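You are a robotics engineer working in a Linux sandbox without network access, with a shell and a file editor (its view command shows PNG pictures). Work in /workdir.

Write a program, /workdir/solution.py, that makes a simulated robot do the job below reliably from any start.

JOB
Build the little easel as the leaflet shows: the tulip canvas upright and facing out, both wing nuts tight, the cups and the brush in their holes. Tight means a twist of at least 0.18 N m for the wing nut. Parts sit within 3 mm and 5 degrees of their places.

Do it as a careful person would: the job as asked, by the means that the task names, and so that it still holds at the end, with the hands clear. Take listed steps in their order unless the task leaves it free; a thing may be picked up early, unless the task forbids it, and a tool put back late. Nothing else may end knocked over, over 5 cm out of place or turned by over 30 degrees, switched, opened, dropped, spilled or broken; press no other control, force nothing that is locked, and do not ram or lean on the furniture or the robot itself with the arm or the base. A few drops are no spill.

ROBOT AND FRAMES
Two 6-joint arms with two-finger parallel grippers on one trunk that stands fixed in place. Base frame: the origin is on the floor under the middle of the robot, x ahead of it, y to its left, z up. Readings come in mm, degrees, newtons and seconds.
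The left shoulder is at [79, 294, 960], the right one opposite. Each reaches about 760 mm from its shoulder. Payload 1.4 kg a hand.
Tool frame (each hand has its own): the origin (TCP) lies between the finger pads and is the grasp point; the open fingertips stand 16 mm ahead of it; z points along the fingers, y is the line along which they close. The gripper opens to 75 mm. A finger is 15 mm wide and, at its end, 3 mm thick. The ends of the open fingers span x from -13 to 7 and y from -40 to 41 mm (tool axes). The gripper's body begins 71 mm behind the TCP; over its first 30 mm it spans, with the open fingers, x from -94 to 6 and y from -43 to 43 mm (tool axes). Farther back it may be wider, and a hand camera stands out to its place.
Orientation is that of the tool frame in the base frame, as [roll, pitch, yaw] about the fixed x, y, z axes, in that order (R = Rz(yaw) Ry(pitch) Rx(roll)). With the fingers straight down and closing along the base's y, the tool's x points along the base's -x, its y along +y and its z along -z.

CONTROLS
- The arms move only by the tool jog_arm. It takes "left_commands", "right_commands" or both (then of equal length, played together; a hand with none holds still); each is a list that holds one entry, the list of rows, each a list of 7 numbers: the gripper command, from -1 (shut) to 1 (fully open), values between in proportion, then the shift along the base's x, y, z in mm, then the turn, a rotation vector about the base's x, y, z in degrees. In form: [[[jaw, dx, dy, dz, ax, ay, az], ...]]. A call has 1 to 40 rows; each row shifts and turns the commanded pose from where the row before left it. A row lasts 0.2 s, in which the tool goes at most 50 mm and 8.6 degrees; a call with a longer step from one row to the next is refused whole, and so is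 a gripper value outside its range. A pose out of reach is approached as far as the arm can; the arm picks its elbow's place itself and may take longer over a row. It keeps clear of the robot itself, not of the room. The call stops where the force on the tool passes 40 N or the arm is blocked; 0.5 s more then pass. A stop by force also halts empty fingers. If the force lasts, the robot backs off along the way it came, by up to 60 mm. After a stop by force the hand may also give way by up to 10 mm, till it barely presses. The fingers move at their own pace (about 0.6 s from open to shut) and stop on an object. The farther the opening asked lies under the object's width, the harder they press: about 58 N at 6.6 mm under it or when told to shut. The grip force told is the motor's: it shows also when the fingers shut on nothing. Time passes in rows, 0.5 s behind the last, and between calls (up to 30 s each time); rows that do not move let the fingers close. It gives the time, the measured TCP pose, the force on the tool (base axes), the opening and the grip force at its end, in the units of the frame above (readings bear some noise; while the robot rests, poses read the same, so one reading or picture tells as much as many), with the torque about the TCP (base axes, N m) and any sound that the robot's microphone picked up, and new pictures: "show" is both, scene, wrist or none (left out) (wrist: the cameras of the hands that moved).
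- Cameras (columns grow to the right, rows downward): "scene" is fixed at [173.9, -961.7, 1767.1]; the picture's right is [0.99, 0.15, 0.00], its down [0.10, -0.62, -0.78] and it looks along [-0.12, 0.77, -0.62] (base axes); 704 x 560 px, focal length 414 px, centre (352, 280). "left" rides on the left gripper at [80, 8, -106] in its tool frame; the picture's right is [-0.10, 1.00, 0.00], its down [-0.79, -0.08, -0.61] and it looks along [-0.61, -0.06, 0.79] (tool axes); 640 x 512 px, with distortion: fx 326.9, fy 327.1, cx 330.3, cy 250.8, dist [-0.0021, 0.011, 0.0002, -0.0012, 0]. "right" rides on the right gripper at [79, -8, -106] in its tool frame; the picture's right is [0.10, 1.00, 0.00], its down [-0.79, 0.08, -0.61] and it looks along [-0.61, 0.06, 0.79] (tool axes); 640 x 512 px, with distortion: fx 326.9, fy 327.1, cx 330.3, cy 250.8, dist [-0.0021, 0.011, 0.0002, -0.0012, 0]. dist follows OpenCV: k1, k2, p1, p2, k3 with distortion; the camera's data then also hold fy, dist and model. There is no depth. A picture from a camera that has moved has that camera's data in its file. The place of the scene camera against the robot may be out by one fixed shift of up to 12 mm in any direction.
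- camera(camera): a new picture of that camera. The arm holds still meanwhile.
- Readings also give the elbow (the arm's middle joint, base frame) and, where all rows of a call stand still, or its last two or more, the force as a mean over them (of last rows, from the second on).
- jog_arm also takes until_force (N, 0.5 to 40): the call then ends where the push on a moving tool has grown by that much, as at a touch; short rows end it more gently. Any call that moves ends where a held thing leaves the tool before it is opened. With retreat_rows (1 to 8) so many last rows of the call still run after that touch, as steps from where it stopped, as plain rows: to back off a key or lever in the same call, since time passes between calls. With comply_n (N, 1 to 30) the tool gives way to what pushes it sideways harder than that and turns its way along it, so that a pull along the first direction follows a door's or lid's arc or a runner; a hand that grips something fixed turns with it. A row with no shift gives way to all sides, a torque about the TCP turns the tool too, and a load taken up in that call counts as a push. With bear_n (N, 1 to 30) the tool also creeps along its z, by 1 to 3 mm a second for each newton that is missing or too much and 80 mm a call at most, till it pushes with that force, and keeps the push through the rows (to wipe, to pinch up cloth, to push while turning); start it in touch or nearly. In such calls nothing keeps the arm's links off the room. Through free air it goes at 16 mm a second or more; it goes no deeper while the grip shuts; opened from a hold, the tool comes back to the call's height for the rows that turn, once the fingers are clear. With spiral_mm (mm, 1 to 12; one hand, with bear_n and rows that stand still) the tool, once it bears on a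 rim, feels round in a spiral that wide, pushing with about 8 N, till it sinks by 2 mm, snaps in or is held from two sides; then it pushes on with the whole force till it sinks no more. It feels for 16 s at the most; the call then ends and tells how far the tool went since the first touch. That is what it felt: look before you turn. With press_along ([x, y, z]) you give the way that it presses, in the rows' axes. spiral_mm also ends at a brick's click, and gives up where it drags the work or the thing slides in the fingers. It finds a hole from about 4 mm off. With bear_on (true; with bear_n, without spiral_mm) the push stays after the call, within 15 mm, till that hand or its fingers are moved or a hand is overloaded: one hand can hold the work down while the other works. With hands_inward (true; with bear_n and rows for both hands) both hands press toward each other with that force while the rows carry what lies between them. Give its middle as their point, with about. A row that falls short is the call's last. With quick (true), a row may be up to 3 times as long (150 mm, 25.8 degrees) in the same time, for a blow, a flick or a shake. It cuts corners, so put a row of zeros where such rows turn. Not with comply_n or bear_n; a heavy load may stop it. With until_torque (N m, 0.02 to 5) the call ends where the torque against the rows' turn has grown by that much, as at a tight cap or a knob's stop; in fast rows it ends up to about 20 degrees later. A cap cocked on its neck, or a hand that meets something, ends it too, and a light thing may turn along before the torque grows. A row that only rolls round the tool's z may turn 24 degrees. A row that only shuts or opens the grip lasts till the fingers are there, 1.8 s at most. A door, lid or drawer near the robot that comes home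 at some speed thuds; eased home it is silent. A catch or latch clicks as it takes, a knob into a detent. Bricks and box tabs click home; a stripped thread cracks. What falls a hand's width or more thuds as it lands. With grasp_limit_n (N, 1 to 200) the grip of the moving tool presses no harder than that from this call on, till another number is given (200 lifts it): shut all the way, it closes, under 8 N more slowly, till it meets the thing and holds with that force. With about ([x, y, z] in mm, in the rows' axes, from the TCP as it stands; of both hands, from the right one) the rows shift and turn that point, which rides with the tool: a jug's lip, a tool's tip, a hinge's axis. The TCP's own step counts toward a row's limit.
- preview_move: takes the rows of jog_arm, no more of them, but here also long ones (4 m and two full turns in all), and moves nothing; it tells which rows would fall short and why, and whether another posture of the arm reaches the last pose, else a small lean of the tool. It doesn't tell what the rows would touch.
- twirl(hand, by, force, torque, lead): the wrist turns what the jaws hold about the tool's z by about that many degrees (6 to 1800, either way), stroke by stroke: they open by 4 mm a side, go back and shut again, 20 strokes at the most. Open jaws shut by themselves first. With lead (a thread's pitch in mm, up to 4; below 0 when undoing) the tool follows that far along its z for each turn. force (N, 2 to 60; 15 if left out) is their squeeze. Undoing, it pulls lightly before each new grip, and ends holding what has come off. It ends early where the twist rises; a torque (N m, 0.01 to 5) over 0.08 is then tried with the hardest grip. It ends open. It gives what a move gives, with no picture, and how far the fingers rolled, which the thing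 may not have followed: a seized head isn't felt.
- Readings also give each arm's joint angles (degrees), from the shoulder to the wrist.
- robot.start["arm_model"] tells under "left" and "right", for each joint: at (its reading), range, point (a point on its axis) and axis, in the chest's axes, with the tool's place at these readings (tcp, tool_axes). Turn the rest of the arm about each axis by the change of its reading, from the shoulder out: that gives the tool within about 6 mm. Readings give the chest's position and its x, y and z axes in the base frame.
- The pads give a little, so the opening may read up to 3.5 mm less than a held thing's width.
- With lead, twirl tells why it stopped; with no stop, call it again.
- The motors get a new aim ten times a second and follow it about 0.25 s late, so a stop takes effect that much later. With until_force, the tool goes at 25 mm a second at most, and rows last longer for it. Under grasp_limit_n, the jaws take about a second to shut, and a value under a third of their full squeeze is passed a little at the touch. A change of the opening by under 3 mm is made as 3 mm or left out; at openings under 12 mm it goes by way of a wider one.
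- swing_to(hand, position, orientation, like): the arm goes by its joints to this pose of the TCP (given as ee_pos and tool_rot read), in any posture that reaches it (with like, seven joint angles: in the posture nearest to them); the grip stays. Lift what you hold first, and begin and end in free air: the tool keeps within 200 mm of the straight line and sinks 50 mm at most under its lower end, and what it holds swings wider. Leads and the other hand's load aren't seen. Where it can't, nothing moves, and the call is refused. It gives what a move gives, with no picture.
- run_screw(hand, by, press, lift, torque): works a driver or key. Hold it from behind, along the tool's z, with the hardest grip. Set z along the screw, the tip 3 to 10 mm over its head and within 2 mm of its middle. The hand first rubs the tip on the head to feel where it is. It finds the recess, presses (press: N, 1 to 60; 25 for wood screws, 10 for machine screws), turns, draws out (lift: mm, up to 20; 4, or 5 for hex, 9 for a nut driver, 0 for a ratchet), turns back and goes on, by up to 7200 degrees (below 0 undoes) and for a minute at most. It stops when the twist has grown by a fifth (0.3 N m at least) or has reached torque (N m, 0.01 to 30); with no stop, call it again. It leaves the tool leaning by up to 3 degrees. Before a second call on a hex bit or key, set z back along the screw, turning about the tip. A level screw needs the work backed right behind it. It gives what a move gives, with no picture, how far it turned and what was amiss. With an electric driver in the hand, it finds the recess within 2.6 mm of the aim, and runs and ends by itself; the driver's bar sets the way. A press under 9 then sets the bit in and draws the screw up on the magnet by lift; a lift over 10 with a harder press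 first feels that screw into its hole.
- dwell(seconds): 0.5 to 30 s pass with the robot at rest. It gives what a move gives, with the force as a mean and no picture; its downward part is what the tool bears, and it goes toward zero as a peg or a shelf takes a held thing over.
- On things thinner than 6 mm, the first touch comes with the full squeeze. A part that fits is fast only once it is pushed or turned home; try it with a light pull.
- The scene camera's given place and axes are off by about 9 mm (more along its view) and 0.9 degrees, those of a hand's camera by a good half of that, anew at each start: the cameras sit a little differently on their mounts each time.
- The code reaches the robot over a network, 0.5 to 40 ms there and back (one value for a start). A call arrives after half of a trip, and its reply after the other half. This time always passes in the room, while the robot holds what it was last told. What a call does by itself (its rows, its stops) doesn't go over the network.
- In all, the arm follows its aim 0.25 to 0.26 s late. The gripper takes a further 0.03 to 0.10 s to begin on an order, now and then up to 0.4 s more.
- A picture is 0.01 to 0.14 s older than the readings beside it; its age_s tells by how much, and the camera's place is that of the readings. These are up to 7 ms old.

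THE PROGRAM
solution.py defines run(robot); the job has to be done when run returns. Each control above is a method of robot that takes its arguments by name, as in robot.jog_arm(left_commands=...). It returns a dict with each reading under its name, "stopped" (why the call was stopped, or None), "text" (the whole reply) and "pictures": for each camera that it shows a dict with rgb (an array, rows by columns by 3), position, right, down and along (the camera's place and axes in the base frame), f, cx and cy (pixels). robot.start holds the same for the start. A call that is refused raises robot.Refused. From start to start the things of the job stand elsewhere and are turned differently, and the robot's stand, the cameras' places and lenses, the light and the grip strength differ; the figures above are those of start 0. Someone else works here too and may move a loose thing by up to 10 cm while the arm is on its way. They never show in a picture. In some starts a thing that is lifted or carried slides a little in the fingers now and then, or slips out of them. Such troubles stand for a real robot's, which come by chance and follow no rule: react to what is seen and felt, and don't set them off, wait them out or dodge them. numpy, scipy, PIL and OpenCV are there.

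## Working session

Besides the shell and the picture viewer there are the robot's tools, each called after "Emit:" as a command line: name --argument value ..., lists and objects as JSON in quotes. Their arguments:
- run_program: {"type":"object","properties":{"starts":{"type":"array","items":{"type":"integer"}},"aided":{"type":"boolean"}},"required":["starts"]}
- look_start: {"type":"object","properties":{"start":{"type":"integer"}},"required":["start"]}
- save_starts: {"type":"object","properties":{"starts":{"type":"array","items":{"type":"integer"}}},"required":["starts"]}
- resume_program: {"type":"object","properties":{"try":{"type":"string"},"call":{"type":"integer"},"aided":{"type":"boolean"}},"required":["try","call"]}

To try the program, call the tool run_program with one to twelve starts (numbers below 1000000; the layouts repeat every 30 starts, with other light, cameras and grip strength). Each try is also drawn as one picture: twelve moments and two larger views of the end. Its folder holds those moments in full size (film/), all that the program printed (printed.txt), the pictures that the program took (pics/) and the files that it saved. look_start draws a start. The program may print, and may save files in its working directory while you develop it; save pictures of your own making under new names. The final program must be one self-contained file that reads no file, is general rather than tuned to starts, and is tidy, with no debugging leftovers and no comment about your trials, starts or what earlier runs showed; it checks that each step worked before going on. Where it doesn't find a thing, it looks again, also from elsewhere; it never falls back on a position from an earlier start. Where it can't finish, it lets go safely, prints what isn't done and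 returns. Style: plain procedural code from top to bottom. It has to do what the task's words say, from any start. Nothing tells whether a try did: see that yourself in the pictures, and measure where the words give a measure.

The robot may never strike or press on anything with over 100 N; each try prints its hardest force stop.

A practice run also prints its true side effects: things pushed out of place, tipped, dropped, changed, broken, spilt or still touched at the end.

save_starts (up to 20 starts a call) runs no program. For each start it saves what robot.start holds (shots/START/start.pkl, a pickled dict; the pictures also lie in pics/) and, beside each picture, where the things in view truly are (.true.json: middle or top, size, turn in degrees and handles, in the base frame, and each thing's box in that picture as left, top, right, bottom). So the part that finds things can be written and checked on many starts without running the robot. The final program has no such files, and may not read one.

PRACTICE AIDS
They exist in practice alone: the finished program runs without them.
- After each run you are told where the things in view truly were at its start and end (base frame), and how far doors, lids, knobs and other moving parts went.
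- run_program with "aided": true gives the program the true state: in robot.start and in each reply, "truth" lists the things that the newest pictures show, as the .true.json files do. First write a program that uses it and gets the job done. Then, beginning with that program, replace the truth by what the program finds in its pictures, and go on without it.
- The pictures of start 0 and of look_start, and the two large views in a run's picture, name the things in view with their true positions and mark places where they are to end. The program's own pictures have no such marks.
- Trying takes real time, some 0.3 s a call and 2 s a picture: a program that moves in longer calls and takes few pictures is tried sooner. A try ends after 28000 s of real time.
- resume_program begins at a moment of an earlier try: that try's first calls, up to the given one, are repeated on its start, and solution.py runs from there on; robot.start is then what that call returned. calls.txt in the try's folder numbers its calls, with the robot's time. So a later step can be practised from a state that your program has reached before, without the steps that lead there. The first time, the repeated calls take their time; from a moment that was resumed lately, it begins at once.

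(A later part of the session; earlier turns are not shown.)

```bash
cd /workdir && sed -n 1,420p src/work.py
```

```text
# ---------------------------------------------------------------- going places

def load_of(hand):
    held = S['held']
    if held is None or held['hand'] != hand:
        return None
    balls = fill(held['model'])
    return np.column_stack([apply(held['pose'], balls[:, :3]), balls[:, 3]])


def travel(hand, T, width=None):
    """Takes the tool to T on a way that is free of all that is known, the slower the less room there is."""
    if hand in S['adrift']:
        anchor(hand)
    load, start, boxes = load_of(hand), angles(hand), obstacles(hand)
    path = route(hand, start, solve_arm(hand, T)[0], width or opening(hand), boxes, load)
    if path is None:
        raise Trouble('no free way for the ' + hand + ' arm')
    q = finely([start] + path, 7)
    free = minimum_filter1d(clearance(hand, q, width or opening(hand), boxes, load), 13)
    rows = np.cumsum(1 / np.clip(free / 4, 2.5, 10)).astype(int)
    S['goal'][hand], S['lag'][hand] = T, np.zeros(6)
    aims = in_rows(hand, beyond(hand, q[np.diff(rows, append=-1) != 0]), (42, 7.5) if load is None else (30, 6))
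    if len(aims) > 1:
        aims = np.concatenate([aims[:-1], between(aims[-2], aims[-1], 6)[[2, 4, 5]]])
    if not send(hand, aims, width) or hand not in S['adrift'] and norm(gap(tool(hand), T)[:3]) > 16:
        log('stopped off', gap(T, tool(hand)))
        anchor(hand)
        S['goal'][hand] = tool(hand)
        raise Trouble('the ' + hand + ' arm was stopped on its way')
    if hand in S['adrift']:
        anchor(hand)
        S['goal'][hand] = tool(hand)


def posture(hand, x, y, z, yaw, pitch):
    """A tool pose given for the left hand, mirrored for the right one."""
    return shift(x, SIDE[hand] * y, z) @ rz(SIDE[hand] * yaw) @ ry(-pitch) @ frame(R=DOWN)


def park(hand):
    T = posture(hand, 250, 480, 1000, 30, 10)
    if norm(gap(tool(hand), T)[:3]) > 30:
        travel(hand, T, 75)


def effort(hand, poses, width, boxes, least=2.0):
    """How awkward it is to pass through poses (stations, candidates, 4, 4); infinite where it can't be done."""
    q, slack = solve_arm(hand, poses)
    slack = slack.min(0)
    cost = np.full(len(slack), np.inf)
    for some in np.array_split(np.nonzero(slack > 3)[0], len(slack) // 3000 + 1):
        if len(some):
            free = clearance(hand, q[:, some].reshape(-1, 6), width, boxes).reshape(len(q), -1).min(0)
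            cost[some] = np.where(free > least, 8 / (slack[some] - 1) + 5 / np.maximum(free, 1), np.inf)
    return cost


# ---------------------------------------------------------------- looking closely

def firmness(pose, shifts, turns):
    """A prior in a model's own frame, from spreads along and about the axes that its pose is given in."""
    R = np.kron(np.eye(2), pose[:3, :3])
    return R.T @ np.diag(1 / np.square([*shifts, *turns])) @ R


def in_front(view, name):
    """The other things, as they might hide this one in the view."""
    others = [(thing['model'], inv(view['pose']) @ thing['pose']) for key, thing in S['things'].items() if key != name]
    held, other = S['held'], OTHER[view['hand']]
    if held:
        others.append((held['model'], inv(view['pose']) @ tool(held['hand']) @ held['pose']))
    return others + [(PLATFORM, inv(view['pose'])), (bulky(round(opening(other)), other), inv(view['pose']) @ tool(other))]


def sight(view, name, reach=0, slack=4.0):
    """Fits a thing that rests on the table to the view, near where it was last seen."""
    thing, others = S['things'][name], in_front(view, name)
    prior = inv(view['pose']) @ thing['pose']
    start = best_shift(view, thing['model'], prior, reach, others) if reach else prior
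    hold = firmness(thing['pose'], (slack, slack, 1.0), (0.3, 0.3, slack))
    result = fit(view, thing['model'], start, hold, others, (6, 4, 2.5, 1.5, 1, 0.8) if reach else (2.5, 1.5, 1, 0.8), prior)
    result['pose'] = view['pose'] @ result['C']
    log_fit(view, name, thing['model'], result, others, gap(thing['pose'], result['pose']))
    return result


def lookouts(hand, point, distance, boxes, count=500):
    """Tool poses, in free air and within reach, from which the hand's camera sees the point."""
    chance = S['chance']
    heading = np.degrees(np.arctan2(point[1] - 300 * SIDE[hand], point[0] - 60))
    turn = rz(heading + chance.uniform(-110, 110, count)) @ ry(chance.uniform(-60, 20, count)) @ rx(chance.uniform(-30, 30, count))
    poses = frame(point) @ turn @ frame(R=DOWN) @ shift(0.37 * distance - 80, 0, 106 - 0.93 * distance)
    return poses[np.isfinite(effort(hand, poses[None], 75, boxes, 25)) & (poses[:, 2, 3] > TABLE + 80)]


def study_base(hand, count):
    """Looks at the base from postures unlike those before, which teaches the arm's errors."""
    for _ in range(count):
        poses = lookouts(hand, S['things']['base']['pose'][:3, 3], 250, obstacles(hand))
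        if len(poses) == 0:
            return
        before = np.array([np.zeros(6)] + [s['q'] for s in S['sights'] if s['hand'] == hand])
        travel(hand, poses[norm(solve_arm(hand, poses)[0][:, None] - before).min(1).argmax()], 75)
        view = look(hand)
        result = fit(view, BASE, best_shift(view, BASE, inv(view['pose']) @ S['marks'][-1], 25), [15, 15, 15, 4, 4, 4],
                     in_front(view, 'base'), (6, 4, 2.5, 1.5, 1, 0.8))
        log_fit(view, 'study', BASE, result, (), gap(S['marks'][-1], view['pose'] @ result['C']))
        if result['support'] > 0.75 and result['count'] > 100:
            note_sight(view, result, len(S['marks']) - 1)
            calibrate()
            S['things']['base']['pose'] = S['marks'][-1]
        elif result['support'] < 0.5 and result['count'] > 100:
            S['doubts'].add('base')
            raise Trouble('the base is not where it was')


# ---------------------------------------------------------------- choosing a grip

def grip_poses(kind):
    return np.array([grip['pose'] for grip in KINDS[kind]['grips']])


def wide(kind, askew=0.0):
    """The opening with which the fingers come down on a part, when turned askew to it by so many degrees."""
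    a, width = np.radians(abs(askew)), KINDS[kind]['grips'][0]['width']
    return width + 16 + 150 * a if kind == 'canvas' else (width + 24 * np.sin(a)) / np.cos(a) + 16 - 8 * (a > 0)


def way_up(kind, T, askew):
    """The shift from the grip to where the tool hovers; a canvas that has been tilted in its slot comes out aslant."""
    return 30 * unit(UP - T[..., :3, 1] * T[..., 2:3, 1]) if kind == 'canvas' and askew else HOVER * UP


def both_hands(function, *arguments):
    return [np.array(part) for part in zip(*[function(hand, *arguments) for hand in SIDE])]


def distrust(hand, T):
    """The extra cost of tool poses like those that have failed in this step."""
    return sum(3 * np.exp(-norm((T - move['T']) * [3, 3, 3, 0.02]).sum(-1)) for move in S['failed'] if move['hand'] == hand)


def pick_costs(hand, kind, poses, boxes, askew=0.0):
    """For each pose of a part and each grip: the least cost of taking it so, and the tool's pose for that.

    A part that is gripped askew turns into line as the fingers shut: the canvas tilts in its slot, all else turns on the table.
    """
    G, same = grip_poses(kind), KINDS[kind]['same']
    T = poses[:, None, None] @ same[:, None] @ G
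    pivots = frame(apply(T, PAD[:3, 3])) if kind != 'canvas' else poses[:, None, None] @ shift(z=6.5) @ ry(90)
    T = pivots @ rz(askew) @ inv(pivots) @ T
    cost = np.full(T.shape[:3], np.inf)
    some = (T[..., 2, 2] < -0.3) & (np.abs(T[..., 2, 1]) < 0.22) & (wide(kind, askew) <= 75)
    lifts = frame(np.array([0, 0.45, 1])[:, None, None] * way_up(kind, T[some], askew))
    cost[some] = effort(hand, lifts @ T[some], wide(kind, askew), boxes)
    if kind == 'washer':
        cost[some] += effort(hand, T[some][None], 20, boxes, 1.5) / 2 + 10 * (apply(T[some], (0, 0, 16))[:, 2] < TABLE + 1.5)
    cost += distrust(hand, T)
    best = cost.argmin(1)
    index = np.arange(len(poses))[:, None], best, np.arange(len(G))
    return cost[index], T[index]


def place_costs(hand, step, things):
    """For each grip: the least cost of putting the part in its place with it, and the part's goal in the base for that."""
    kind = step['kind']
    G, width = grip_poses(kind), KINDS[kind]['grips'][0]['width']
    goals = step['goal'] @ (spins(rz, 15) if kind == 'nut' else KINDS[kind]['same'])
    stations = [frame(step['out'] * height) for height in np.linspace(5 * (kind in ('washer', 'nut')), step['lead'], 4)]
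    stations += [frame(step['hover'])]
    T = (things['base']['pose'] @ np.array(stations))[:, None, None] @ goals[:, None] @ G
    cost = effort(hand, T.reshape(len(stations), -1, 4, 4), min(width + 8, 75), scenery(things), 1.2).reshape(T.shape[1:3])
    after = both_hands(pinch_costs if kind == 'peg' else wrench_costs, step, things, 4)[0].min() / 2 if kind in ('peg', 'nut') else 0
    return cost.min(0) + own_costs(kind) + after, goals[cost.argmin(0)]


@functools.lru_cache(20)
def own_costs(kind):
    """The grips' own costs; infinite for those in which the hand would meet the part itself."""
    balls = np.vstack([hand_balls(round(wide(kind))), [87, 0, -115, 24]])
    free = room(apply(grip_poses(kind), balls[:, :3]), balls[:, 3], boxes_of(KINDS[kind]['model'], np.eye(4)))
    return np.array([grip['cost'] for grip in KINDS[kind]['grips']]) + np.where(free > 2, 0, np.inf)


@functools.lru_cache(20)
def built(count):
    """The easel after so many steps."""
    return joined((BASE, np.eye(4)), *[(KINDS[step['kind']]['model'], step['goal']) for step in STEPS[:count]])


def easel(pose):
    """The base with all that has been fitted to it; it is recognised by its own edges alone."""
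    return {'kind': 'base', 'model': dict(BASE, solids=built(S['done'])['solids']), 'pose': pose}


def scene_at(site, step):
    """The easel at the site as it will be before the step, with all that will still be in its holder then."""
    count = [other is step for other in STEPS].index(True)
    gone = [other['kind'] for other in STEPS[:count + 1]]
    things = {name: thing for name, thing in S['things'].items() if thing['kind'] in HOLDERS + STORED and thing['kind'] not in gone}
    return dict(things, base={'model': built(count), 'pose': site})


def last_step(kind):
    return [step for step in STEPS if step['kind'] == kind][-1]


def free_spots(kind, boxes, count=160):
    """Poses in which such a part could rest on the table with room about it."""
    model = KINDS[kind]['model']
    balls, chance = fill(model, 30), np.random.default_rng(S['done'] + len(S['failed']))
    x, y, yaw = chance.uniform([240, -560, 0], [520, 560, 360], (4000, 3)).T
    poses = shift(x, y, TABLE) @ rz(yaw) @ centred(model, KINDS[kind]['rest'])
    centres = apply(poses, balls[:, :3])
    free = room(centres, balls[:, 3], boxes, 35) * on_table(centres, 35).all(1)
    order = np.argsort(-free, kind='stable')[:count]
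    return poses[order[free[order] > 5]]


def next_move(name, step, things, keep_off=()):
    """The cheapest next move of the part among these things: into the easel, or to a spot from which it gets there.

    Without a step the part is only put by for later, clear of the boxes keep_off.
    """
    kind, pose, boxes = S['things'][name]['kind'], S['things'][name]['pose'][None], scenery(things)

    def move(cost, T, askew=0.0, **target):
        side, grip = np.unravel_index(cost.argmin(), cost.shape)
        return dict(name=name, cost=cost.min(), hand=list(SIDE)[side], grip=KINDS[kind]['grips'][grip], T=T[side, 0, grip], askew=askew,
                    **{key: value[side, grip] for key, value in target.items()})

    take, T = both_hands(pick_costs, kind, pose, boxes)
    finish, goals = both_hands(place_costs, step or last_step(kind), things if step else scene_at(S['site'], last_step(kind)))
    moves = [move(take[:, 0] + finish + (0 if step else np.inf), T, goal=goals)]
    if moves[0]['cost'] < 5 or np.isinf(finish).all():
        return moves[0]
    later = boxes + boxes_of(built(len(STEPS)), S['site'])
    pegs_due = any(other['kind'] == 'peg' for other in STEPS[S['done']:])
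    spots = free_spots(kind, later + list(keep_off) + [(inv(S['site']), *box) for box in ELBOW_ROOM[:1 + pegs_due]])
    if len(spots) == 0:
        return moves[0]
    at_spot, tools = both_hands(pick_costs, kind, spots, later)
    for _ in range(3):
        onward = at_spot + own_costs(kind) + (at_spot + finish[:, None]).min((0, 2))[:, None] + (8 if kind in STORED else 3)
        finish = np.minimum(finish, onward.min(1))
    spot = np.take_along_axis(tools, onward.argmin(1)[:, None, :, None, None], 1)[:, 0] @ inv(grip_poses(kind))
    moves.append(move(take[:, 0] + onward.min(1), T, spot=spot))
    for askew in np.outer(KINDS[kind].get('askew', (8, 16, 25, 35)), (1, -1)).ravel():
        if min(m['cost'] for m in moves) > 9 + abs(askew) / 8 + 5 * (kind in STORED):
            take, T = both_hands(pick_costs, kind, pose, boxes, askew)
            extra = abs(askew) / 2 if kind == 'canvas' else 2 + abs(askew) / 8
            moves.append(move(take[:, 0] + onward.min(1) + extra, T, askew, spot=spot))
    return min(moves, key=lambda m: m['cost'])


def neighbours(points, *but):
    """The parts that can be put aside, each after its distance from the points, the nearest first."""
    return sorted((norm(apply(thing['pose'], thing['model']['points'])[:, None] - points).min(), name)
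                  for name, thing in without(*but).items() if thing['kind'] not in ('base', 'washer', 'brush') + HOLDERS)


def plan_move(name, step, keep_off=(), waiting=()):
    """The part's next move or, if other parts are in its way, the next move of one of these."""
    move, things = next_move(name, step, without(name), keep_off), S['things']
    if move['cost'] < 20 or len(waiting) > 1:
        return move
    near = [things[name]['pose'][:3, 3]] + [apply(S['site'], spot) for spot in ((0, -110, 0), (-170, 30, 0), (170, 30, 0)) if step]
    blockers = [other for distance, other in neighbours(near, name, *waiting)[:6]]
    easier = next_move(name, step, without(name, *blockers), keep_off)
    if not easier['cost'] + 12 < move['cost']:
        return move
    for other in blockers[::-1]:
        fewer = [blocker for blocker in blockers if blocker != other]
        trial = next_move(name, step, without(name, *fewer), keep_off) if fewer else move
        if trial['cost'] < easier['cost'] + 8:
            blockers, easier = fewer, trial
    keep_off = list(keep_off) + arm_boxes(easier['hand'], solve_arm(easier['hand'], easier['T'])[0])
    firsts = [plan_move(other, None, keep_off, (*waiting, name)) for other in blockers]
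    moves = [dict(first, cost=first['cost'] + easier['cost'] + 8 * (len(blockers) - 1)) for first in firsts]
    return min(moves + [move], key=lambda option: option['cost'])


def fingers_behind(hand, point, ahead, top, count):
    """Poses in which the shut fingers, just over the table, would first touch a part up to that high at the point, and how high."""
    balls, heading = hand_balls(0), np.degrees(np.arctan2(point[1] - 300 * SIDE[hand], point[0] - 60))
    yaw, pitch, roll, top = np.random.default_rng(len(S['failed'])).uniform([-140, -64, -62, 5], [140, 40, 62, top + 5], (count, 4)).T
    turns = rz(heading + yaw) @ ry(pitch) @ rx(roll) @ frame(R=DOWN)
    at = apply(turns, balls[:, :3])
    height = at[..., 2] - (at[..., 2] - balls[:, 3]).min(1, keepdims=True) + 1.5
    first = np.arange(count), np.where(height < top[:, None], at @ ahead + balls[:, 3], -np.inf).argmax(1)
    return frame(point * [1, 1, 0] + (TABLE + height[first])[:, None] * UP - at[first] - balls[first[1], 3:] * ahead) @ turns, height[first]


def pushes(kind, pose, boxes, tries):
    """The pushes that a part can be given, square to a side: at the middle they shift it, near one end they turn it about the other."""
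    model, found = KINDS[kind]['model'], []
    middle, own = apply(pose, KINDS[kind]['middle']) * [1, 1, 0] + (TABLE + 4) * UP, boxes_of(model, pose)
    balls, size = fill(model, 12), np.ptp(bounds(model))
    centres, gone = apply(pose, balls[:, :3]), np.arange(0, min(1.3 * size + 10, 110), 18)
    for turn, end in itertools.product(range(0, 360, 90 if size > 60 else 30), (0, -1, 1)):
        ahead, across = rz(yaw_of(pose @ inv(KINDS[kind]['rest'])) + turn)[:3, :2].T
        length = np.ptp(centres @ across)
        if end and length < 60:
            continue
        ray = middle + 0.3 * end * length * across - np.arange(150.0)[:, None] * ahead
        start = ray[np.nonzero(room(ray[:, None], np.zeros(1), own) < 6)[0].max()]
        pivot = middle - (0.45 * end * length or 1e5) * across
        motions = frame(pivot) @ rz(-np.degrees(gone / ((start - pivot) @ across))) @ frame(-pivot)
        free = room(apply(motions, centres), balls[:, 3], boxes)
        count = np.cumprod((free > np.minimum(free[0] - 1 + gone / 6, 5)) & on_table(apply(motions, centres), -20).all(1)).sum()
        path = apply(motions, start) - start + 6 * ahead
        for hand in list(SIDE) * int(count > 1):
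            T, height = fingers_behind(hand, start, ahead, centres[:, 2].max() + 5 - TABLE, tries)
            up = 12 * UP - 20 * T[:, :3, 2]
            cost = effort(hand, frame([up, 0 * up]) @ T, 0, boxes, 4) + height / 8
            cost[cost < np.inf] += effort(hand, (frame([up, up / 2, 0 * up]) @ T)[:, cost < np.inf], 0, own, 2.5) / 4
            some, worst = np.argsort(cost)[:40], 0
            for k in range(1, count):
                worst = np.maximum(worst, effort(hand, (frame(path[k]) @ T[some])[None], 0, boxes, 4))
                best = (cost[some] + worst).argmin()
                found.append(dict(cost=cost[some[best]] + worst[best] + 3 + gone[k] / 60, hand=hand, T=T[some[best]], askew=0.0,
                                  up=up[some[best]], path=path[:k + 1], motion=motions[k], pose=motions[k] @ pose))
    return [push for push in found if np.isfinite(push['cost'])]


def plan_push(name):
    """The first of up to three pushes that bring a part to where it can be gripped, or None."""
    kind, boxes = S['things'][name]['kind'], scenery(without(name))
    plans = [dict(name=name, pose=S['things'][name]['pose'], cost=0)]
    for depth in range(3):
        plans = [{**push, **plan, 'pose': push['pose'], 'cost': plan['cost'] + push['cost']}
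                 for plan in plans for push in pushes(kind, plan['pose'], boxes, max(24000 // len(plans) ** 2, 700))]
        if not plans:
            break
        poses = np.array([plan['pose'] for plan in plans])
        cost = np.min([(both_hands(pick_costs, kind, poses, boxes, askew)[0] + own_costs(kind)).min((0, 2)) + abs(askew) / 5
                       for askew in (0, -16, 16)], 0) * 2 + [plan['cost'] for plan in plans]
        if np.isfinite(cost.min()):
            return plans[cost.argmin()]
        plans = [plans[k] for k in np.random.default_rng(0).permutation(len(plans))[:20]]
    return None


def make_room(name, keep_off):
    """The move of a neighbour that leaves no room for a push, or None."""
    points = apply(S['things'][name]['pose'], S['things'][name]['model']['points'])
    keep_off = list(keep_off) + [(np.eye(4), points.min(0) - 130, points.max(0) + 130)]
    moves = (next_move(other, None, without(other), keep_off) for distance, other in neighbours(points, name) if distance < 130)
    return next((move for move in moves if np.isfinite(move['cost'])), None)


def any_move(names, step, keep_off=()):
    """The cheapest next move of one of these parts; failing that, a push for a part that is hard to grip where it lies."""
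    move = min((plan_move(name, step, keep_off) for name in names), key=lambda move: move['cost'])
    for name in dict.fromkeys([*names, move['name']]) if move['cost'] > 40 else ():
        kind, pose = S['things'][name]['kind'], S['things'][name]['pose']
        take = both_hands(pick_costs, kind, pose[None], scenery(without(name)))[0] + own_costs(kind)
        if kind not in STORED + ('cup',) and take.min() > 8:
            first = plan_push(name) or np.isinf(move['cost']) and make_room(name, keep_off)
            if first:
                return first
    return move


HOLDERS = ('rack', 'stand', 'leaflet')
STORED = ('canvas', 'washer', 'brush')
# What the hands need free round the easel: before it, and at its sides till the pegs are in.
ELBOW_ROOM = np.array([[(-130, -230, 12), (130, 0, 200)], [(-215, -70, -8), (215, 130, 200)]])
HOVER = 45.0


# ---------------------------------------------------------------- taking and putting

def retreat(hand, distance=HOVER):
    """Draws the open hand straight back to where it has most room."""
    T, boxes = tool(hand), obstacles(hand)
    ways = unit([UP, UP - T[:3, 2], -T[:3, 2], -T[:3, 2] * [1, 1, 0.2]])
    q, slack = solve_arm(hand, frame(ways * np.linspace(0.15, 1, 6)[:, None, None] * distance) @ T)
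    free = clearance(hand, q.reshape(-1, 6), opening(hand), boxes).reshape(6, -1)
    score = np.minimum(free.min(0), 3) * 10 + free[-1] + 10 * np.minimum(slack.min(0), 0)
    S['goal'][hand] = T
    glide(hand, frame(ways[score.argmax()] * distance) @ T, 8)


def close_look(move, up, width):
    """Hovers over the part, and gives the move's tool pose anew for where the part is seen to be."""
    hand, name, thing = move['hand'], move['name'], S['things'][move['name']]
    park(OTHER[hand])
    roomy = clearance(hand, solve_arm(hand, frame([0.7 * up, up]) @ move['T'])[0], 75, obstacles(hand)).min() > 8
    S['failed'].append(move)
    travel(hand, frame(up) @ move['T'], 75 if roomy else width)
    S['failed'].pop()
    result = sight(look(hand), name, 21)
    if result['support'] < (0.7 if np.ptp(bounds(thing['model'])) > 60 else 0.55) - 0.15 * ('hunted' in thing):
        S['doubts'].add(name)
        raise Trouble('the ' + name + ' is not where it was')
    before, slid = thing['pose'], gap(thing['pose'], result['pose'])
    thing['pose'] = nudged(before, slid[[0, 1, 5]])
    return shift(z=slid[2]) @ thing['pose'] @ inv(before) @ move['T']


def push(move):
    """Sets the shut fingers down behind the part and pushes it over the table."""
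    hand, name, path, up = (move[key] for key in ('hand', 'name', 'path', 'up'))
    T, thing, ahead = close_look(move, up, 0), S['things'][name], unit(path[-1] - path[-2])
    glide(hand, frame(up) @ T, width=0)
    settle(hand, T, (0, 0, 16), 1.2, tries=3, step=6)
    drive(hand, frame(path) @ T, ahead * KINDS[thing['kind']]['weight'] / 2, pace=(5, 3))
    log('pushed along', path[-1], gap(T, tool(hand)))
    S['doubts'].add(name)
    S['failed'].append(move)
    glide(hand, frame(-7 * ahead) @ S['goal'][hand], 4)
    thing['pose'] = move['motion'] @ thing['pose']
    retreat(hand, 30)


def grasp(move):
```

```bash
cd /workdir && sed -n 420,760p src/work.py
```

```text
def grasp(move):
    """Takes hold of a part as planned, after a close look at it. Gives the way up from there."""
    hand, name, grip, askew = (move[key] for key in ('hand', 'name', 'grip', 'askew'))
    thing = S['things'][name]
    kind, up = KINDS[thing['kind']], way_up(thing['kind'], move['T'], askew)
    T = close_look(move, up, wide(thing['kind'], askew))
    S['failed'].append(move)
    glide(hand, frame(up * 0.6) @ T, width=wide(thing['kind'], askew))
    settle(hand, frame(6 * unit(up)) @ T, PAD[:3, 3], 1.2, tries=3)
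    settle(hand, T, PAD[:3, 3], 0.8, tries=3)
    if 'dip' in grip:
        glide(hand, shift(z=-grip['dip']) @ T, 1.5)
    set_grip(hand, 0, 2, grasp_limit_n=kind.get('force', 200))
    log('gripped', name, opening(hand), S['now'][hand + '_gripper_force'], off_by(hand, T, PAD[:3, 3]))
    if not grip['width'] - 4.5 < opening(hand) < (wide(thing['kind'], askew) - 4 if askew else grip['width'] + 2):
        set_grip(hand, wide(thing['kind'], askew))
        S['doubts'].add(name)
        raise Trouble('the fingers missed the ' + name)
    S['failed'].pop()
    pose = inv(grip['pose'])
    slid = gap(pose @ frame(kind['middle']), inv(tool(hand)) @ T @ pose @ frame(kind['middle'])) * [1, 0, 1, 0, 1, 0]
    pose = frame(apply(pose, kind['middle']) + slid[:3], rot(slid[3:]) @ pose[:3, :3]) @ inv(frame(kind['middle']))
    S['held'] = dict(S['things'].pop(name), name=name, hand=hand, pose=pose, taken=pose, weight=kind['weight'],
                     width=min(opening(hand), grip['width']), source=thing['pose'])
    return up


def pick(move):
    hand, up = move['hand'], grasp(move)
    if move['askew']:
        relax(hand)
    load, lifts = load_of(hand), frame(np.array([[0.3], [0.5], [0.75], [1]]) * up) @ S['goal'][hand]
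    free = room(apply(lifts, load[:, :3]), load[:, 3], scenery({})) > 4
    glide(hand, lifts[max(np.cumprod(free).sum() - 1, 0)], 8)
    log('lifted', gap(S['goal'][hand], tool(hand)))


def let_go(hand):
    held, S['held'] = S['held'], None
    drive(hand, [S['goal'][hand]] * 3, width=min(opening(hand) + 10, 75))
    return held


def put_down(hand, pose):
    """Sets the held part down on the table at pose."""
    T = pose @ inv(S['held']['pose'])
    travel(hand, shift(z=HOVER) @ T)
    settle(hand, shift(z=6) @ T, PAD[:3, 3], 1.5, tries=2)
    glide(hand, shift(z=-1) @ T, 3)
    held = let_go(hand)
    S['things'][held['name']] = new_thing(held['kind'], pose)
    retreat(hand)


def easel_parts(step):
    """The model, in the base's frame, of what the step's part fits into, and how well its place is known.

    The uprights have play, so only the edges near the mouth count for what goes onto them.
    """
    model, mouths = built(S['done']), apply(frame(step['out'] * step['lead']) @ step['goal'], np.array(step['tips'], float))
    height = mouths[0, 2]
    if height <= 0:
        model = S['things']['base']['model']
    else:
        near = (norm(model['points'][:, None] - mouths).min(1) < 55) & (model['points'][:, 2] > 0.1)
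        rods = [rod for rod in model['rods'] if norm(rod[0] - mouths).min() < 55]
        model = dict(model, rods=rods, **{key: model[key][near] for key in ('points', 'tangents', 'ids')})
    play = 1.5 + height / 100
    return model, known_about(frame(mouths.mean(0)), (play, play, 1.0), (0.3, 0.3, 0.3 + play / 5))


def around(view):
    """What may hide the held part and what may hide its mate, placed in the view."""
    held, back = S['held'], inv(view['pose'])
    hand, W = back @ tool(held['hand']), back @ S['things']['base']['pose']
    others = [(thing['model'], back @ thing['pose']) for name, thing in S['things'].items()
              if name != 'base' and norm(thing['pose'][:2, 3] - S['things']['base']['pose'][:2, 3]) < 330]
    if view['hand'] != held['hand']:
        others.append((bulky(round(opening(held['hand'])), held['hand']), hand))
    return others + [(S['things']['base']['model'], W)], others + [(held['model'], hand @ held['pose'])]


def slop(C, point):
    """The spread, in a model's frame, that a fit has beyond its own reckoning: most along the line of sight."""
    line = (inv(C)[:3, 3] - point) * 0.008
    spread = np.diag(np.square([0.1] * 3 + [0.15] * 3))
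    spread[:3, :3] += np.outer(line, line)
    return spread


def edge_info(view, model, C, others):
    points, tangents, _ = contour(view, model, C, others)
    if len(points) < 8:
        return np.zeros((6, 6))
    J = slope(view, C, points, image_edges(view, C, points, tangents)[1])
    return J.T @ J / 4


def watch(step, goal, poses):
    """Takes the free hand to where its camera best sees the held part meet its place."""
    held, W = S['held'], S['things']['base']['pose']
    hand, mate, easel_known = OTHER[held['hand']], *easel_parts(step)
    tips = np.array(step['tips'], float)
    point = apply(W @ frame(step['out'] * step['lead']) @ goal, tips.mean(0))
    boxes = obstacles(hand)
    for T in poses:
        boxes += arm_boxes(held['hand'], solve_arm(held['hand'], T)[0], 75, load_of(held['hand']), 20)
    options = np.concatenate([lookouts(hand, point, distance, boxes)[:25] for distance in (200, 250, 310)])
    part = tool(held['hand']) @ held['pose']
    own = unit((inv(part) @ camera_pose(held['hand'], angles(held['hand'])))[:3, 3] - tips.mean(0))
    known = np.diag(1 / np.square([2.0] * 6))
    known[:3, :3] += (np.eye(3) - np.outer(own, own)) / 0.6 ** 2
    across = np.eye(3) - np.outer(step['out'], step['out']) * 0.8
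    doubts = []
    for T in options:
        view = dict(S['blank'][hand], pose=T @ S['mount'][hand])
        for_part, for_mate = around(view)
        C, E, X = inv(view['pose']) @ part, inv(view['pose']) @ W, adjoint(inv(part) @ W)
        spread = X @ np.linalg.inv(edge_info(view, mate, E, for_mate) + easel_known) @ X.T + slop(C, tips.mean(0))
        info = edge_info(view, held['model'], C, for_part)
        spread = np.linalg.inv(known + np.linalg.solve(np.eye(6) + info @ spread, info))
        at_tips = [across @ goal[:3, :3] @ adjoint(frame(-tip))[:3] for tip in tips]
        doubts.append(np.sqrt(max(np.trace(A @ spread @ A.T) for A in at_tips)))
    for k in np.argsort(doubts)[:4]:
        try:
            travel(hand, options[k], 75)
            log('watch', len(options), np.sort(doubts)[[0, len(doubts) // 2]], options[k][:3, 3])
            return [hand]
        except Trouble:
            continue
    return []


def see_base(view, reach=5):
    """Fits the base to the view, near where it was last seen."""
    base = S['things']['base']
    prior, others = inv(view['pose']) @ base['pose'], in_front(view, 'base')
    start = best_shift(view, base['model'], prior, reach, others)
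    result = fit(view, base['model'], start, [6, 6, 1.5, 0.3, 0.3, 2], others, (4, 2.5, 1.5, 1, 0.8), prior)
    result['pose'] = view['pose'] @ result['C']
    log_fit(view, 'base', base['model'], result, others, gap(base['pose'], result['pose']))
    return result


def follow_base(views, reach=5):
    """Notes where the base has been pushed to, if it has. True if it was seen."""
    base = S['things']['base']
    good = [r for r in (see_base(view, reach) for view in views) if r['support'] > 0.65 and r['count'] > 70]
    if good:
        moved = np.average([gap(base['pose'], r['pose'])[[0, 1, 5]] for r in good], 0, [r['count'] ** 2 for r in good])
        if norm(moved[:2]) > 2.5 or abs(moved[2]) > 0.6:
            log('easel moved', moved)
            base['pose'] = nudged(base['pose'], moved)
    return len(good) > 0


def see_mate(view, step, others):
    """Fits the part of the easel that the step's part goes into."""
    mate, known = easel_parts(step)
    prior = inv(view['pose']) @ S['things']['base']['pose']
    starts = (prior, best_shift(view, mate, prior, 9, others))
    result = max((fit(view, mate, start, known, others, (3, 2, 1.5, 1, 0.8), prior) for start in starts), key=lambda r: r['support'])
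    log_fit(view, 'mate', mate, result, others, untwist(inv(prior) @ result['C']))
    return result


def known_about(T, shifts, turns):
    """A prior in a model's frame, from spreads along and about the axes of a frame T in it."""
    back = adjoint(inv(T))
    return back.T @ np.diag(1 / np.square([*shifts, *turns])) @ back


def evidence(result, prior, hold, spread):
    """What a fit's edges alone tell about the change from its prior, given a further spread: a weight and a pull."""
    damp = np.linalg.inv(np.eye(6) + result['info'] @ spread) * (result['support'] > 0.45)
    return damp @ result['info'], damp @ (result['info'] + hold) @ untwist(inv(prior) @ result['C'])


def see_held(view, others):
    """Fits the held part in its own hand's view, and follows it if it has slid between the pads."""
    held = S['held']
    to_camera = inv(view['pose']) @ tool(held['hand'])
    prior, pads = to_camera @ held['taken'], inv(held['taken']) @ PAD
    hold = known_about(pads, (1, 0.25, 1), (0.4, 0.7, 0.4))
    result = fit(view, held['model'], prior, hold, others, (2.5, 1.5, 1, 0.8))
    if result['support'] < (0.5 if result['count'] < 80 else 0.75):
        loose = known_about(pads, (4, 0.4, 4), (0.7, 6, 0.7))
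        starts = [prior @ pads @ shift(x, 0, z) @ ry(turn) @ inv(pads) for x, z, turn in SLIDES]
        best = max((fit(view, held['model'], start, loose, others, prior=prior) for start in starts), key=lambda r: r['support'])
        if best['support'] > max(result['support'] + 0.15, 0.65):
            log('slid in the hand', result['support'], best['support'], untwist(inv(prior @ pads) @ best['C'] @ pads))
            prior, hold, held['taken'] = best['C'], hold / 4, inv(to_camera) @ best['C']
            result = fit(view, held['model'], prior, hold, others, (1.5, 1, 0.8))
    log_fit(view, 'held ' + held['name'], held['model'], result, others, untwist(inv(prior @ pads) @ result['C'] @ pads))
    return result['support'], hold, *evidence(result, prior, hold, slop(prior, pads[:3, 3]))


SLIDES = [(0, 0, 0), (0, 0, 4), (4, 0, 0), (-4, 0, 0), (0, 0, 6), (0, 0, -6), (0, 0, 13), (0, 0, -13)]


def line_up(step, hands):
    """Measures how the held part stands to its place in the easel, with the cameras of these hands, its own first.

    Two small errors are weighed, both in the part's frame: of the hand against the easel, and of the part in the hand.
    True if the part was seen in the hand.
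    """
    held, views = S['held'], [look(hand) for hand in hands]
    seen = follow_base(views)
    W, tip = S['things']['base']['pose'], np.mean(step['tips'], 0)
    known = easel_parts(step)[1]
    support, hold, weight, own_pull = see_held(views[0], around(views[0])[0])
    X = inv(W) @ tool(held['hand']) @ held['taken']
    total, pull, both = np.zeros((12, 12)), np.concatenate([np.zeros(6), own_pull]), np.hstack([np.eye(6)] * 2)
    total[:6, :6], total[6:, 6:] = known_about(inv(held['taken']), (2.5, 2.5, 2.5), (0.5, 0.5, 0.5)), hold + weight
    for view in views:
        for_part, for_mate = around(view)
        prior = inv(view['pose']) @ W
        mate = see_mate(view, step, for_mate)
        seen |= mate['support'] > 0.4
        if view is views[0]:
            weight, more = evidence(mate, prior, known, slop(prior, apply(X, tip)))
            total[:6, :6] += adjoint(X).T @ weight @ adjoint(X)
            pull[:6] -= adjoint(X).T @ more
        elif mate['support'] > 0.45:
            so_far, A = both @ np.linalg.solve(total, pull), adjoint(inv(X))
            spread = A @ np.linalg.inv(mate['info'] + known) @ A.T + slop(mate['C'] @ X, tip)
            hold = np.linalg.inv(both @ np.linalg.solve(total, both.T) + spread) / 2
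            prior = mate['C'] @ X @ twist(so_far)
            starts = (prior, mate['C'] @ inv(W) @ tool(held['hand']) @ held['pose'])
            part = max((fit(view, held['model'], start, hold, for_part, (3, 2, 1.5, 1, 0.8), prior) for start in starts),
                       key=lambda r: r['support'])
            log_fit(view, held['name'], held['model'], part, for_part, untwist(inv(prior) @ part['C']))
            weight, more = evidence(part, prior, hold, spread)
            total += both.T @ weight @ both
            pull += both.T @ (more + weight @ so_far)
    if not seen:
        S['doubts'].add('base')
        raise Trouble('the easel is not where it was')
    change = np.linalg.solve(total, pull)
    log('line_up', change, np.sqrt(np.diag(both @ np.linalg.solve(total, both.T))))
    held['pose'] = held['taken'] @ twist(both @ change)
    return support > 0.5


def ramp(keys):
    """Rows between key rows; the first number of a key tells how many rows lead to it."""
    keys = np.array(keys, float)
    return np.concatenate([keys[:1, 1:]] + [np.linspace(a[1:], b[1:], int(b[0]) + 1)[1:] for a, b in zip(keys, keys[1:])])


def leaning(step, goal, signs):
    """The tool's poses, forces and bearing points that work a part in: it lands leaning, so that one edge dips into the
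    hole, slides till that edge meets the hole's wall, and is then set straight."""
    held, W = S['held'], S['things']['base']['pose']
    out = W[:3, :3] @ step['out']
    u, v = signs[0] * W[:3, 0], signs[1] * np.cross(out, W[:3, 0])
    mouth = frame(out * step['lead']) @ W @ goal @ inv(held['pose'])
    tips = apply(held['pose'], np.array(step['tips'], float))
    first = tips[(apply(mouth, tips) @ u).argmax()]
    lean, swing = (5.0, 0.0) if len(tips) == 1 else (3.0, 1.3)
    # rows, lean to u and to v, swing of the far tip, slide along u and v, height, force along u and v, press, way to the middle
    k = ramp([(0, lean, 5, -swing, -2.2, -2.2, 5, 0, 0, 0, 0), (4, lean, 5, -swing, -2.2, -2.2, -1.5, 0, 0, 0, 0),
              (2, lean, 5, -swing, -2.2, -2.2, -1.5, 0, 0, 1, 0), (6, lean, 5, -swing, 1.2, 1.2, -1.5, 0.7, 0.7, 1, 0),
              (2, lean, 5, -swing, 1.2, 1.2, -3, 0.7, 0.7, 1.2, 0), (5, 0, 5, -swing, 0, 1.2, -4, 0, 0.7, 1.2, 1),
              (5, 0, 5, swing, 0, 1.2, -4, 0, 0.7, 1.2, 1), (5, 0, 0, 0, 0, 0, -5, 0, 0, 1.5, 1),
              (2, 0.7, 0, 0, 0, 0, -5, 0, 0, 1.8, 1), (2, -0.7, -1, 0, 0, 0, -5, 0, 0, 1.8, 1), (2, 0, 0, 0, 0, 0, -5, 0, 0, 1.8, 1)])
    k[:, 5] = np.maximum(k[:, 5], -0.9 / stiffness(held['hand'], mouth, first, out))
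    u2, v2, pivot = step['sense'] * u, step['sense'] * v, apply(mouth, first)
    turns = rot(k[:, :3] @ [np.cross(out, u), np.cross(out, v), np.cross(v2, u)])
    poses = frame(pivot + k[:, 3:6] @ [u2, v2, out], turns) @ frame(-pivot) @ mouth
    return poses, k[:, 6:9] @ [u2, v2, -out], first + k[:, 9:] * (tips.mean(0) - first)


def height_of(step, goal):
    """How far the held part's tips still are from home, the farthest of them."""
    held, W = S['held'], S['things']['base']['pose']
    tips = np.array(step['tips'], float)
    return ((apply(inv(W) @ tool(held['hand']) @ held['pose'], tips) - apply(goal, tips)) @ step['out']).max()


def way_in(step, goal, height):
    """The tool's pose with the held part so high over its home."""
    return S['things']['base']['pose'] @ frame(step['out'] * height) @ goal @ inv(S['held']['pose'])


def turned(T, point, turns):
    """The tool's pose turned about one of its points by each of the rotation vectors."""
    return frame(apply(T, point), rot(turns)) @ frame(-apply(T, point)) @ T


def relax(hand):
    """Takes the strain off a hand that is held fast."""
    for _ in range(2):
        drive(hand, [tool(hand)] * 2)


def press_home(step, goal, hands):
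    """Pushes the entered part home, harder and with a wiggle where it sticks. True if it got there."""
    held, W = S['held'], S['things']['base']['pose']
    hand, out, tip = held['hand'], W[:3, :3] @ step['out'], apply(held['pose'], np.mean(step['tips'], 0))
    S['goal'][hand] = way_in(step, goal, max(min(height_of(step, goal), step['lead'] - 5), 0))
    glide(hand, way_in(step, goal, -1), 6, push=-out * step['force'][0] / 2, point=tip)
    log('home?', height_of(step, goal), off_by(hand, way_in(step, goal, 0), tip))
    T = way_in(step, goal, 0)
    wiggle = np.array([(1, 0), (0, 1), (-1, 0), (0, -1), (0, 0), (0, 0)]) @ [W[:3, 0], np.cross(out, W[:3, 0])] * 0.8
    for force in step['force']:
        drive(hand, turned(T, tip, wiggle), -out * force, tip, (6, 2))
        log('pushed', force, height_of(step, goal), off_by(hand, T, tip), gap(T, tool(hand))[3:], S['now'][hand + '_force'])
        if height_of(step, goal) < 0.8:
            break
    drive(hand, [way_in(step, goal, min(height_of(step, goal), 0))] * 2, -out / 2, tip, (6, 2))
    log('eased', height_of(step, goal), off_by(hand, T, tip))
    return height_of(step, goal) < 3


def centre_home(step, goal, hands):
    """Stands the canvas down in the middle of the groove, along which it can slide."""
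    held, along = S['held'], S['things']['base']['pose'][:3, 0]
    hand, lead = held['hand'], 0.0
    for attempt in range(6):
        S['goal'][hand], T = tool(hand), frame(along * lead) @ way_in(step, goal, 0)
        settle(hand, shift(z=4) @ T, held['pose'][:3, 3], 1.0, tries=2)
        drive(hand, shift(z=np.array([2, 0, -1, -1, -1])) @ T, -np.array([0, 0, 0, 1, 2])[:, None] * UP, held['pose'][:3, 3])
        line_up(step, hands)
        aside = off_by(hand, way_in(step, goal, 0), held['pose'][:3, 3]) @ along
        log('aside', aside, height_of(step, goal))
        if abs(aside) < 1.0:
            break
        lead -= aside / 2
    return height_of(step, goal) < 3


def caught(step, goal, hands):
    """True if the nut is seen to have sunk far enough onto its stud for the thread to hold it."""
    line_up(step, hands)
    log('caught?', height_of(step, goal))
    return height_of(step, goal) < step['lead'] - 2.6


def drop_home(step, goal, hands):
    """Lowers the washer till the fingertips are just over the crossbar. True if it is seen to be on the stud."""
```

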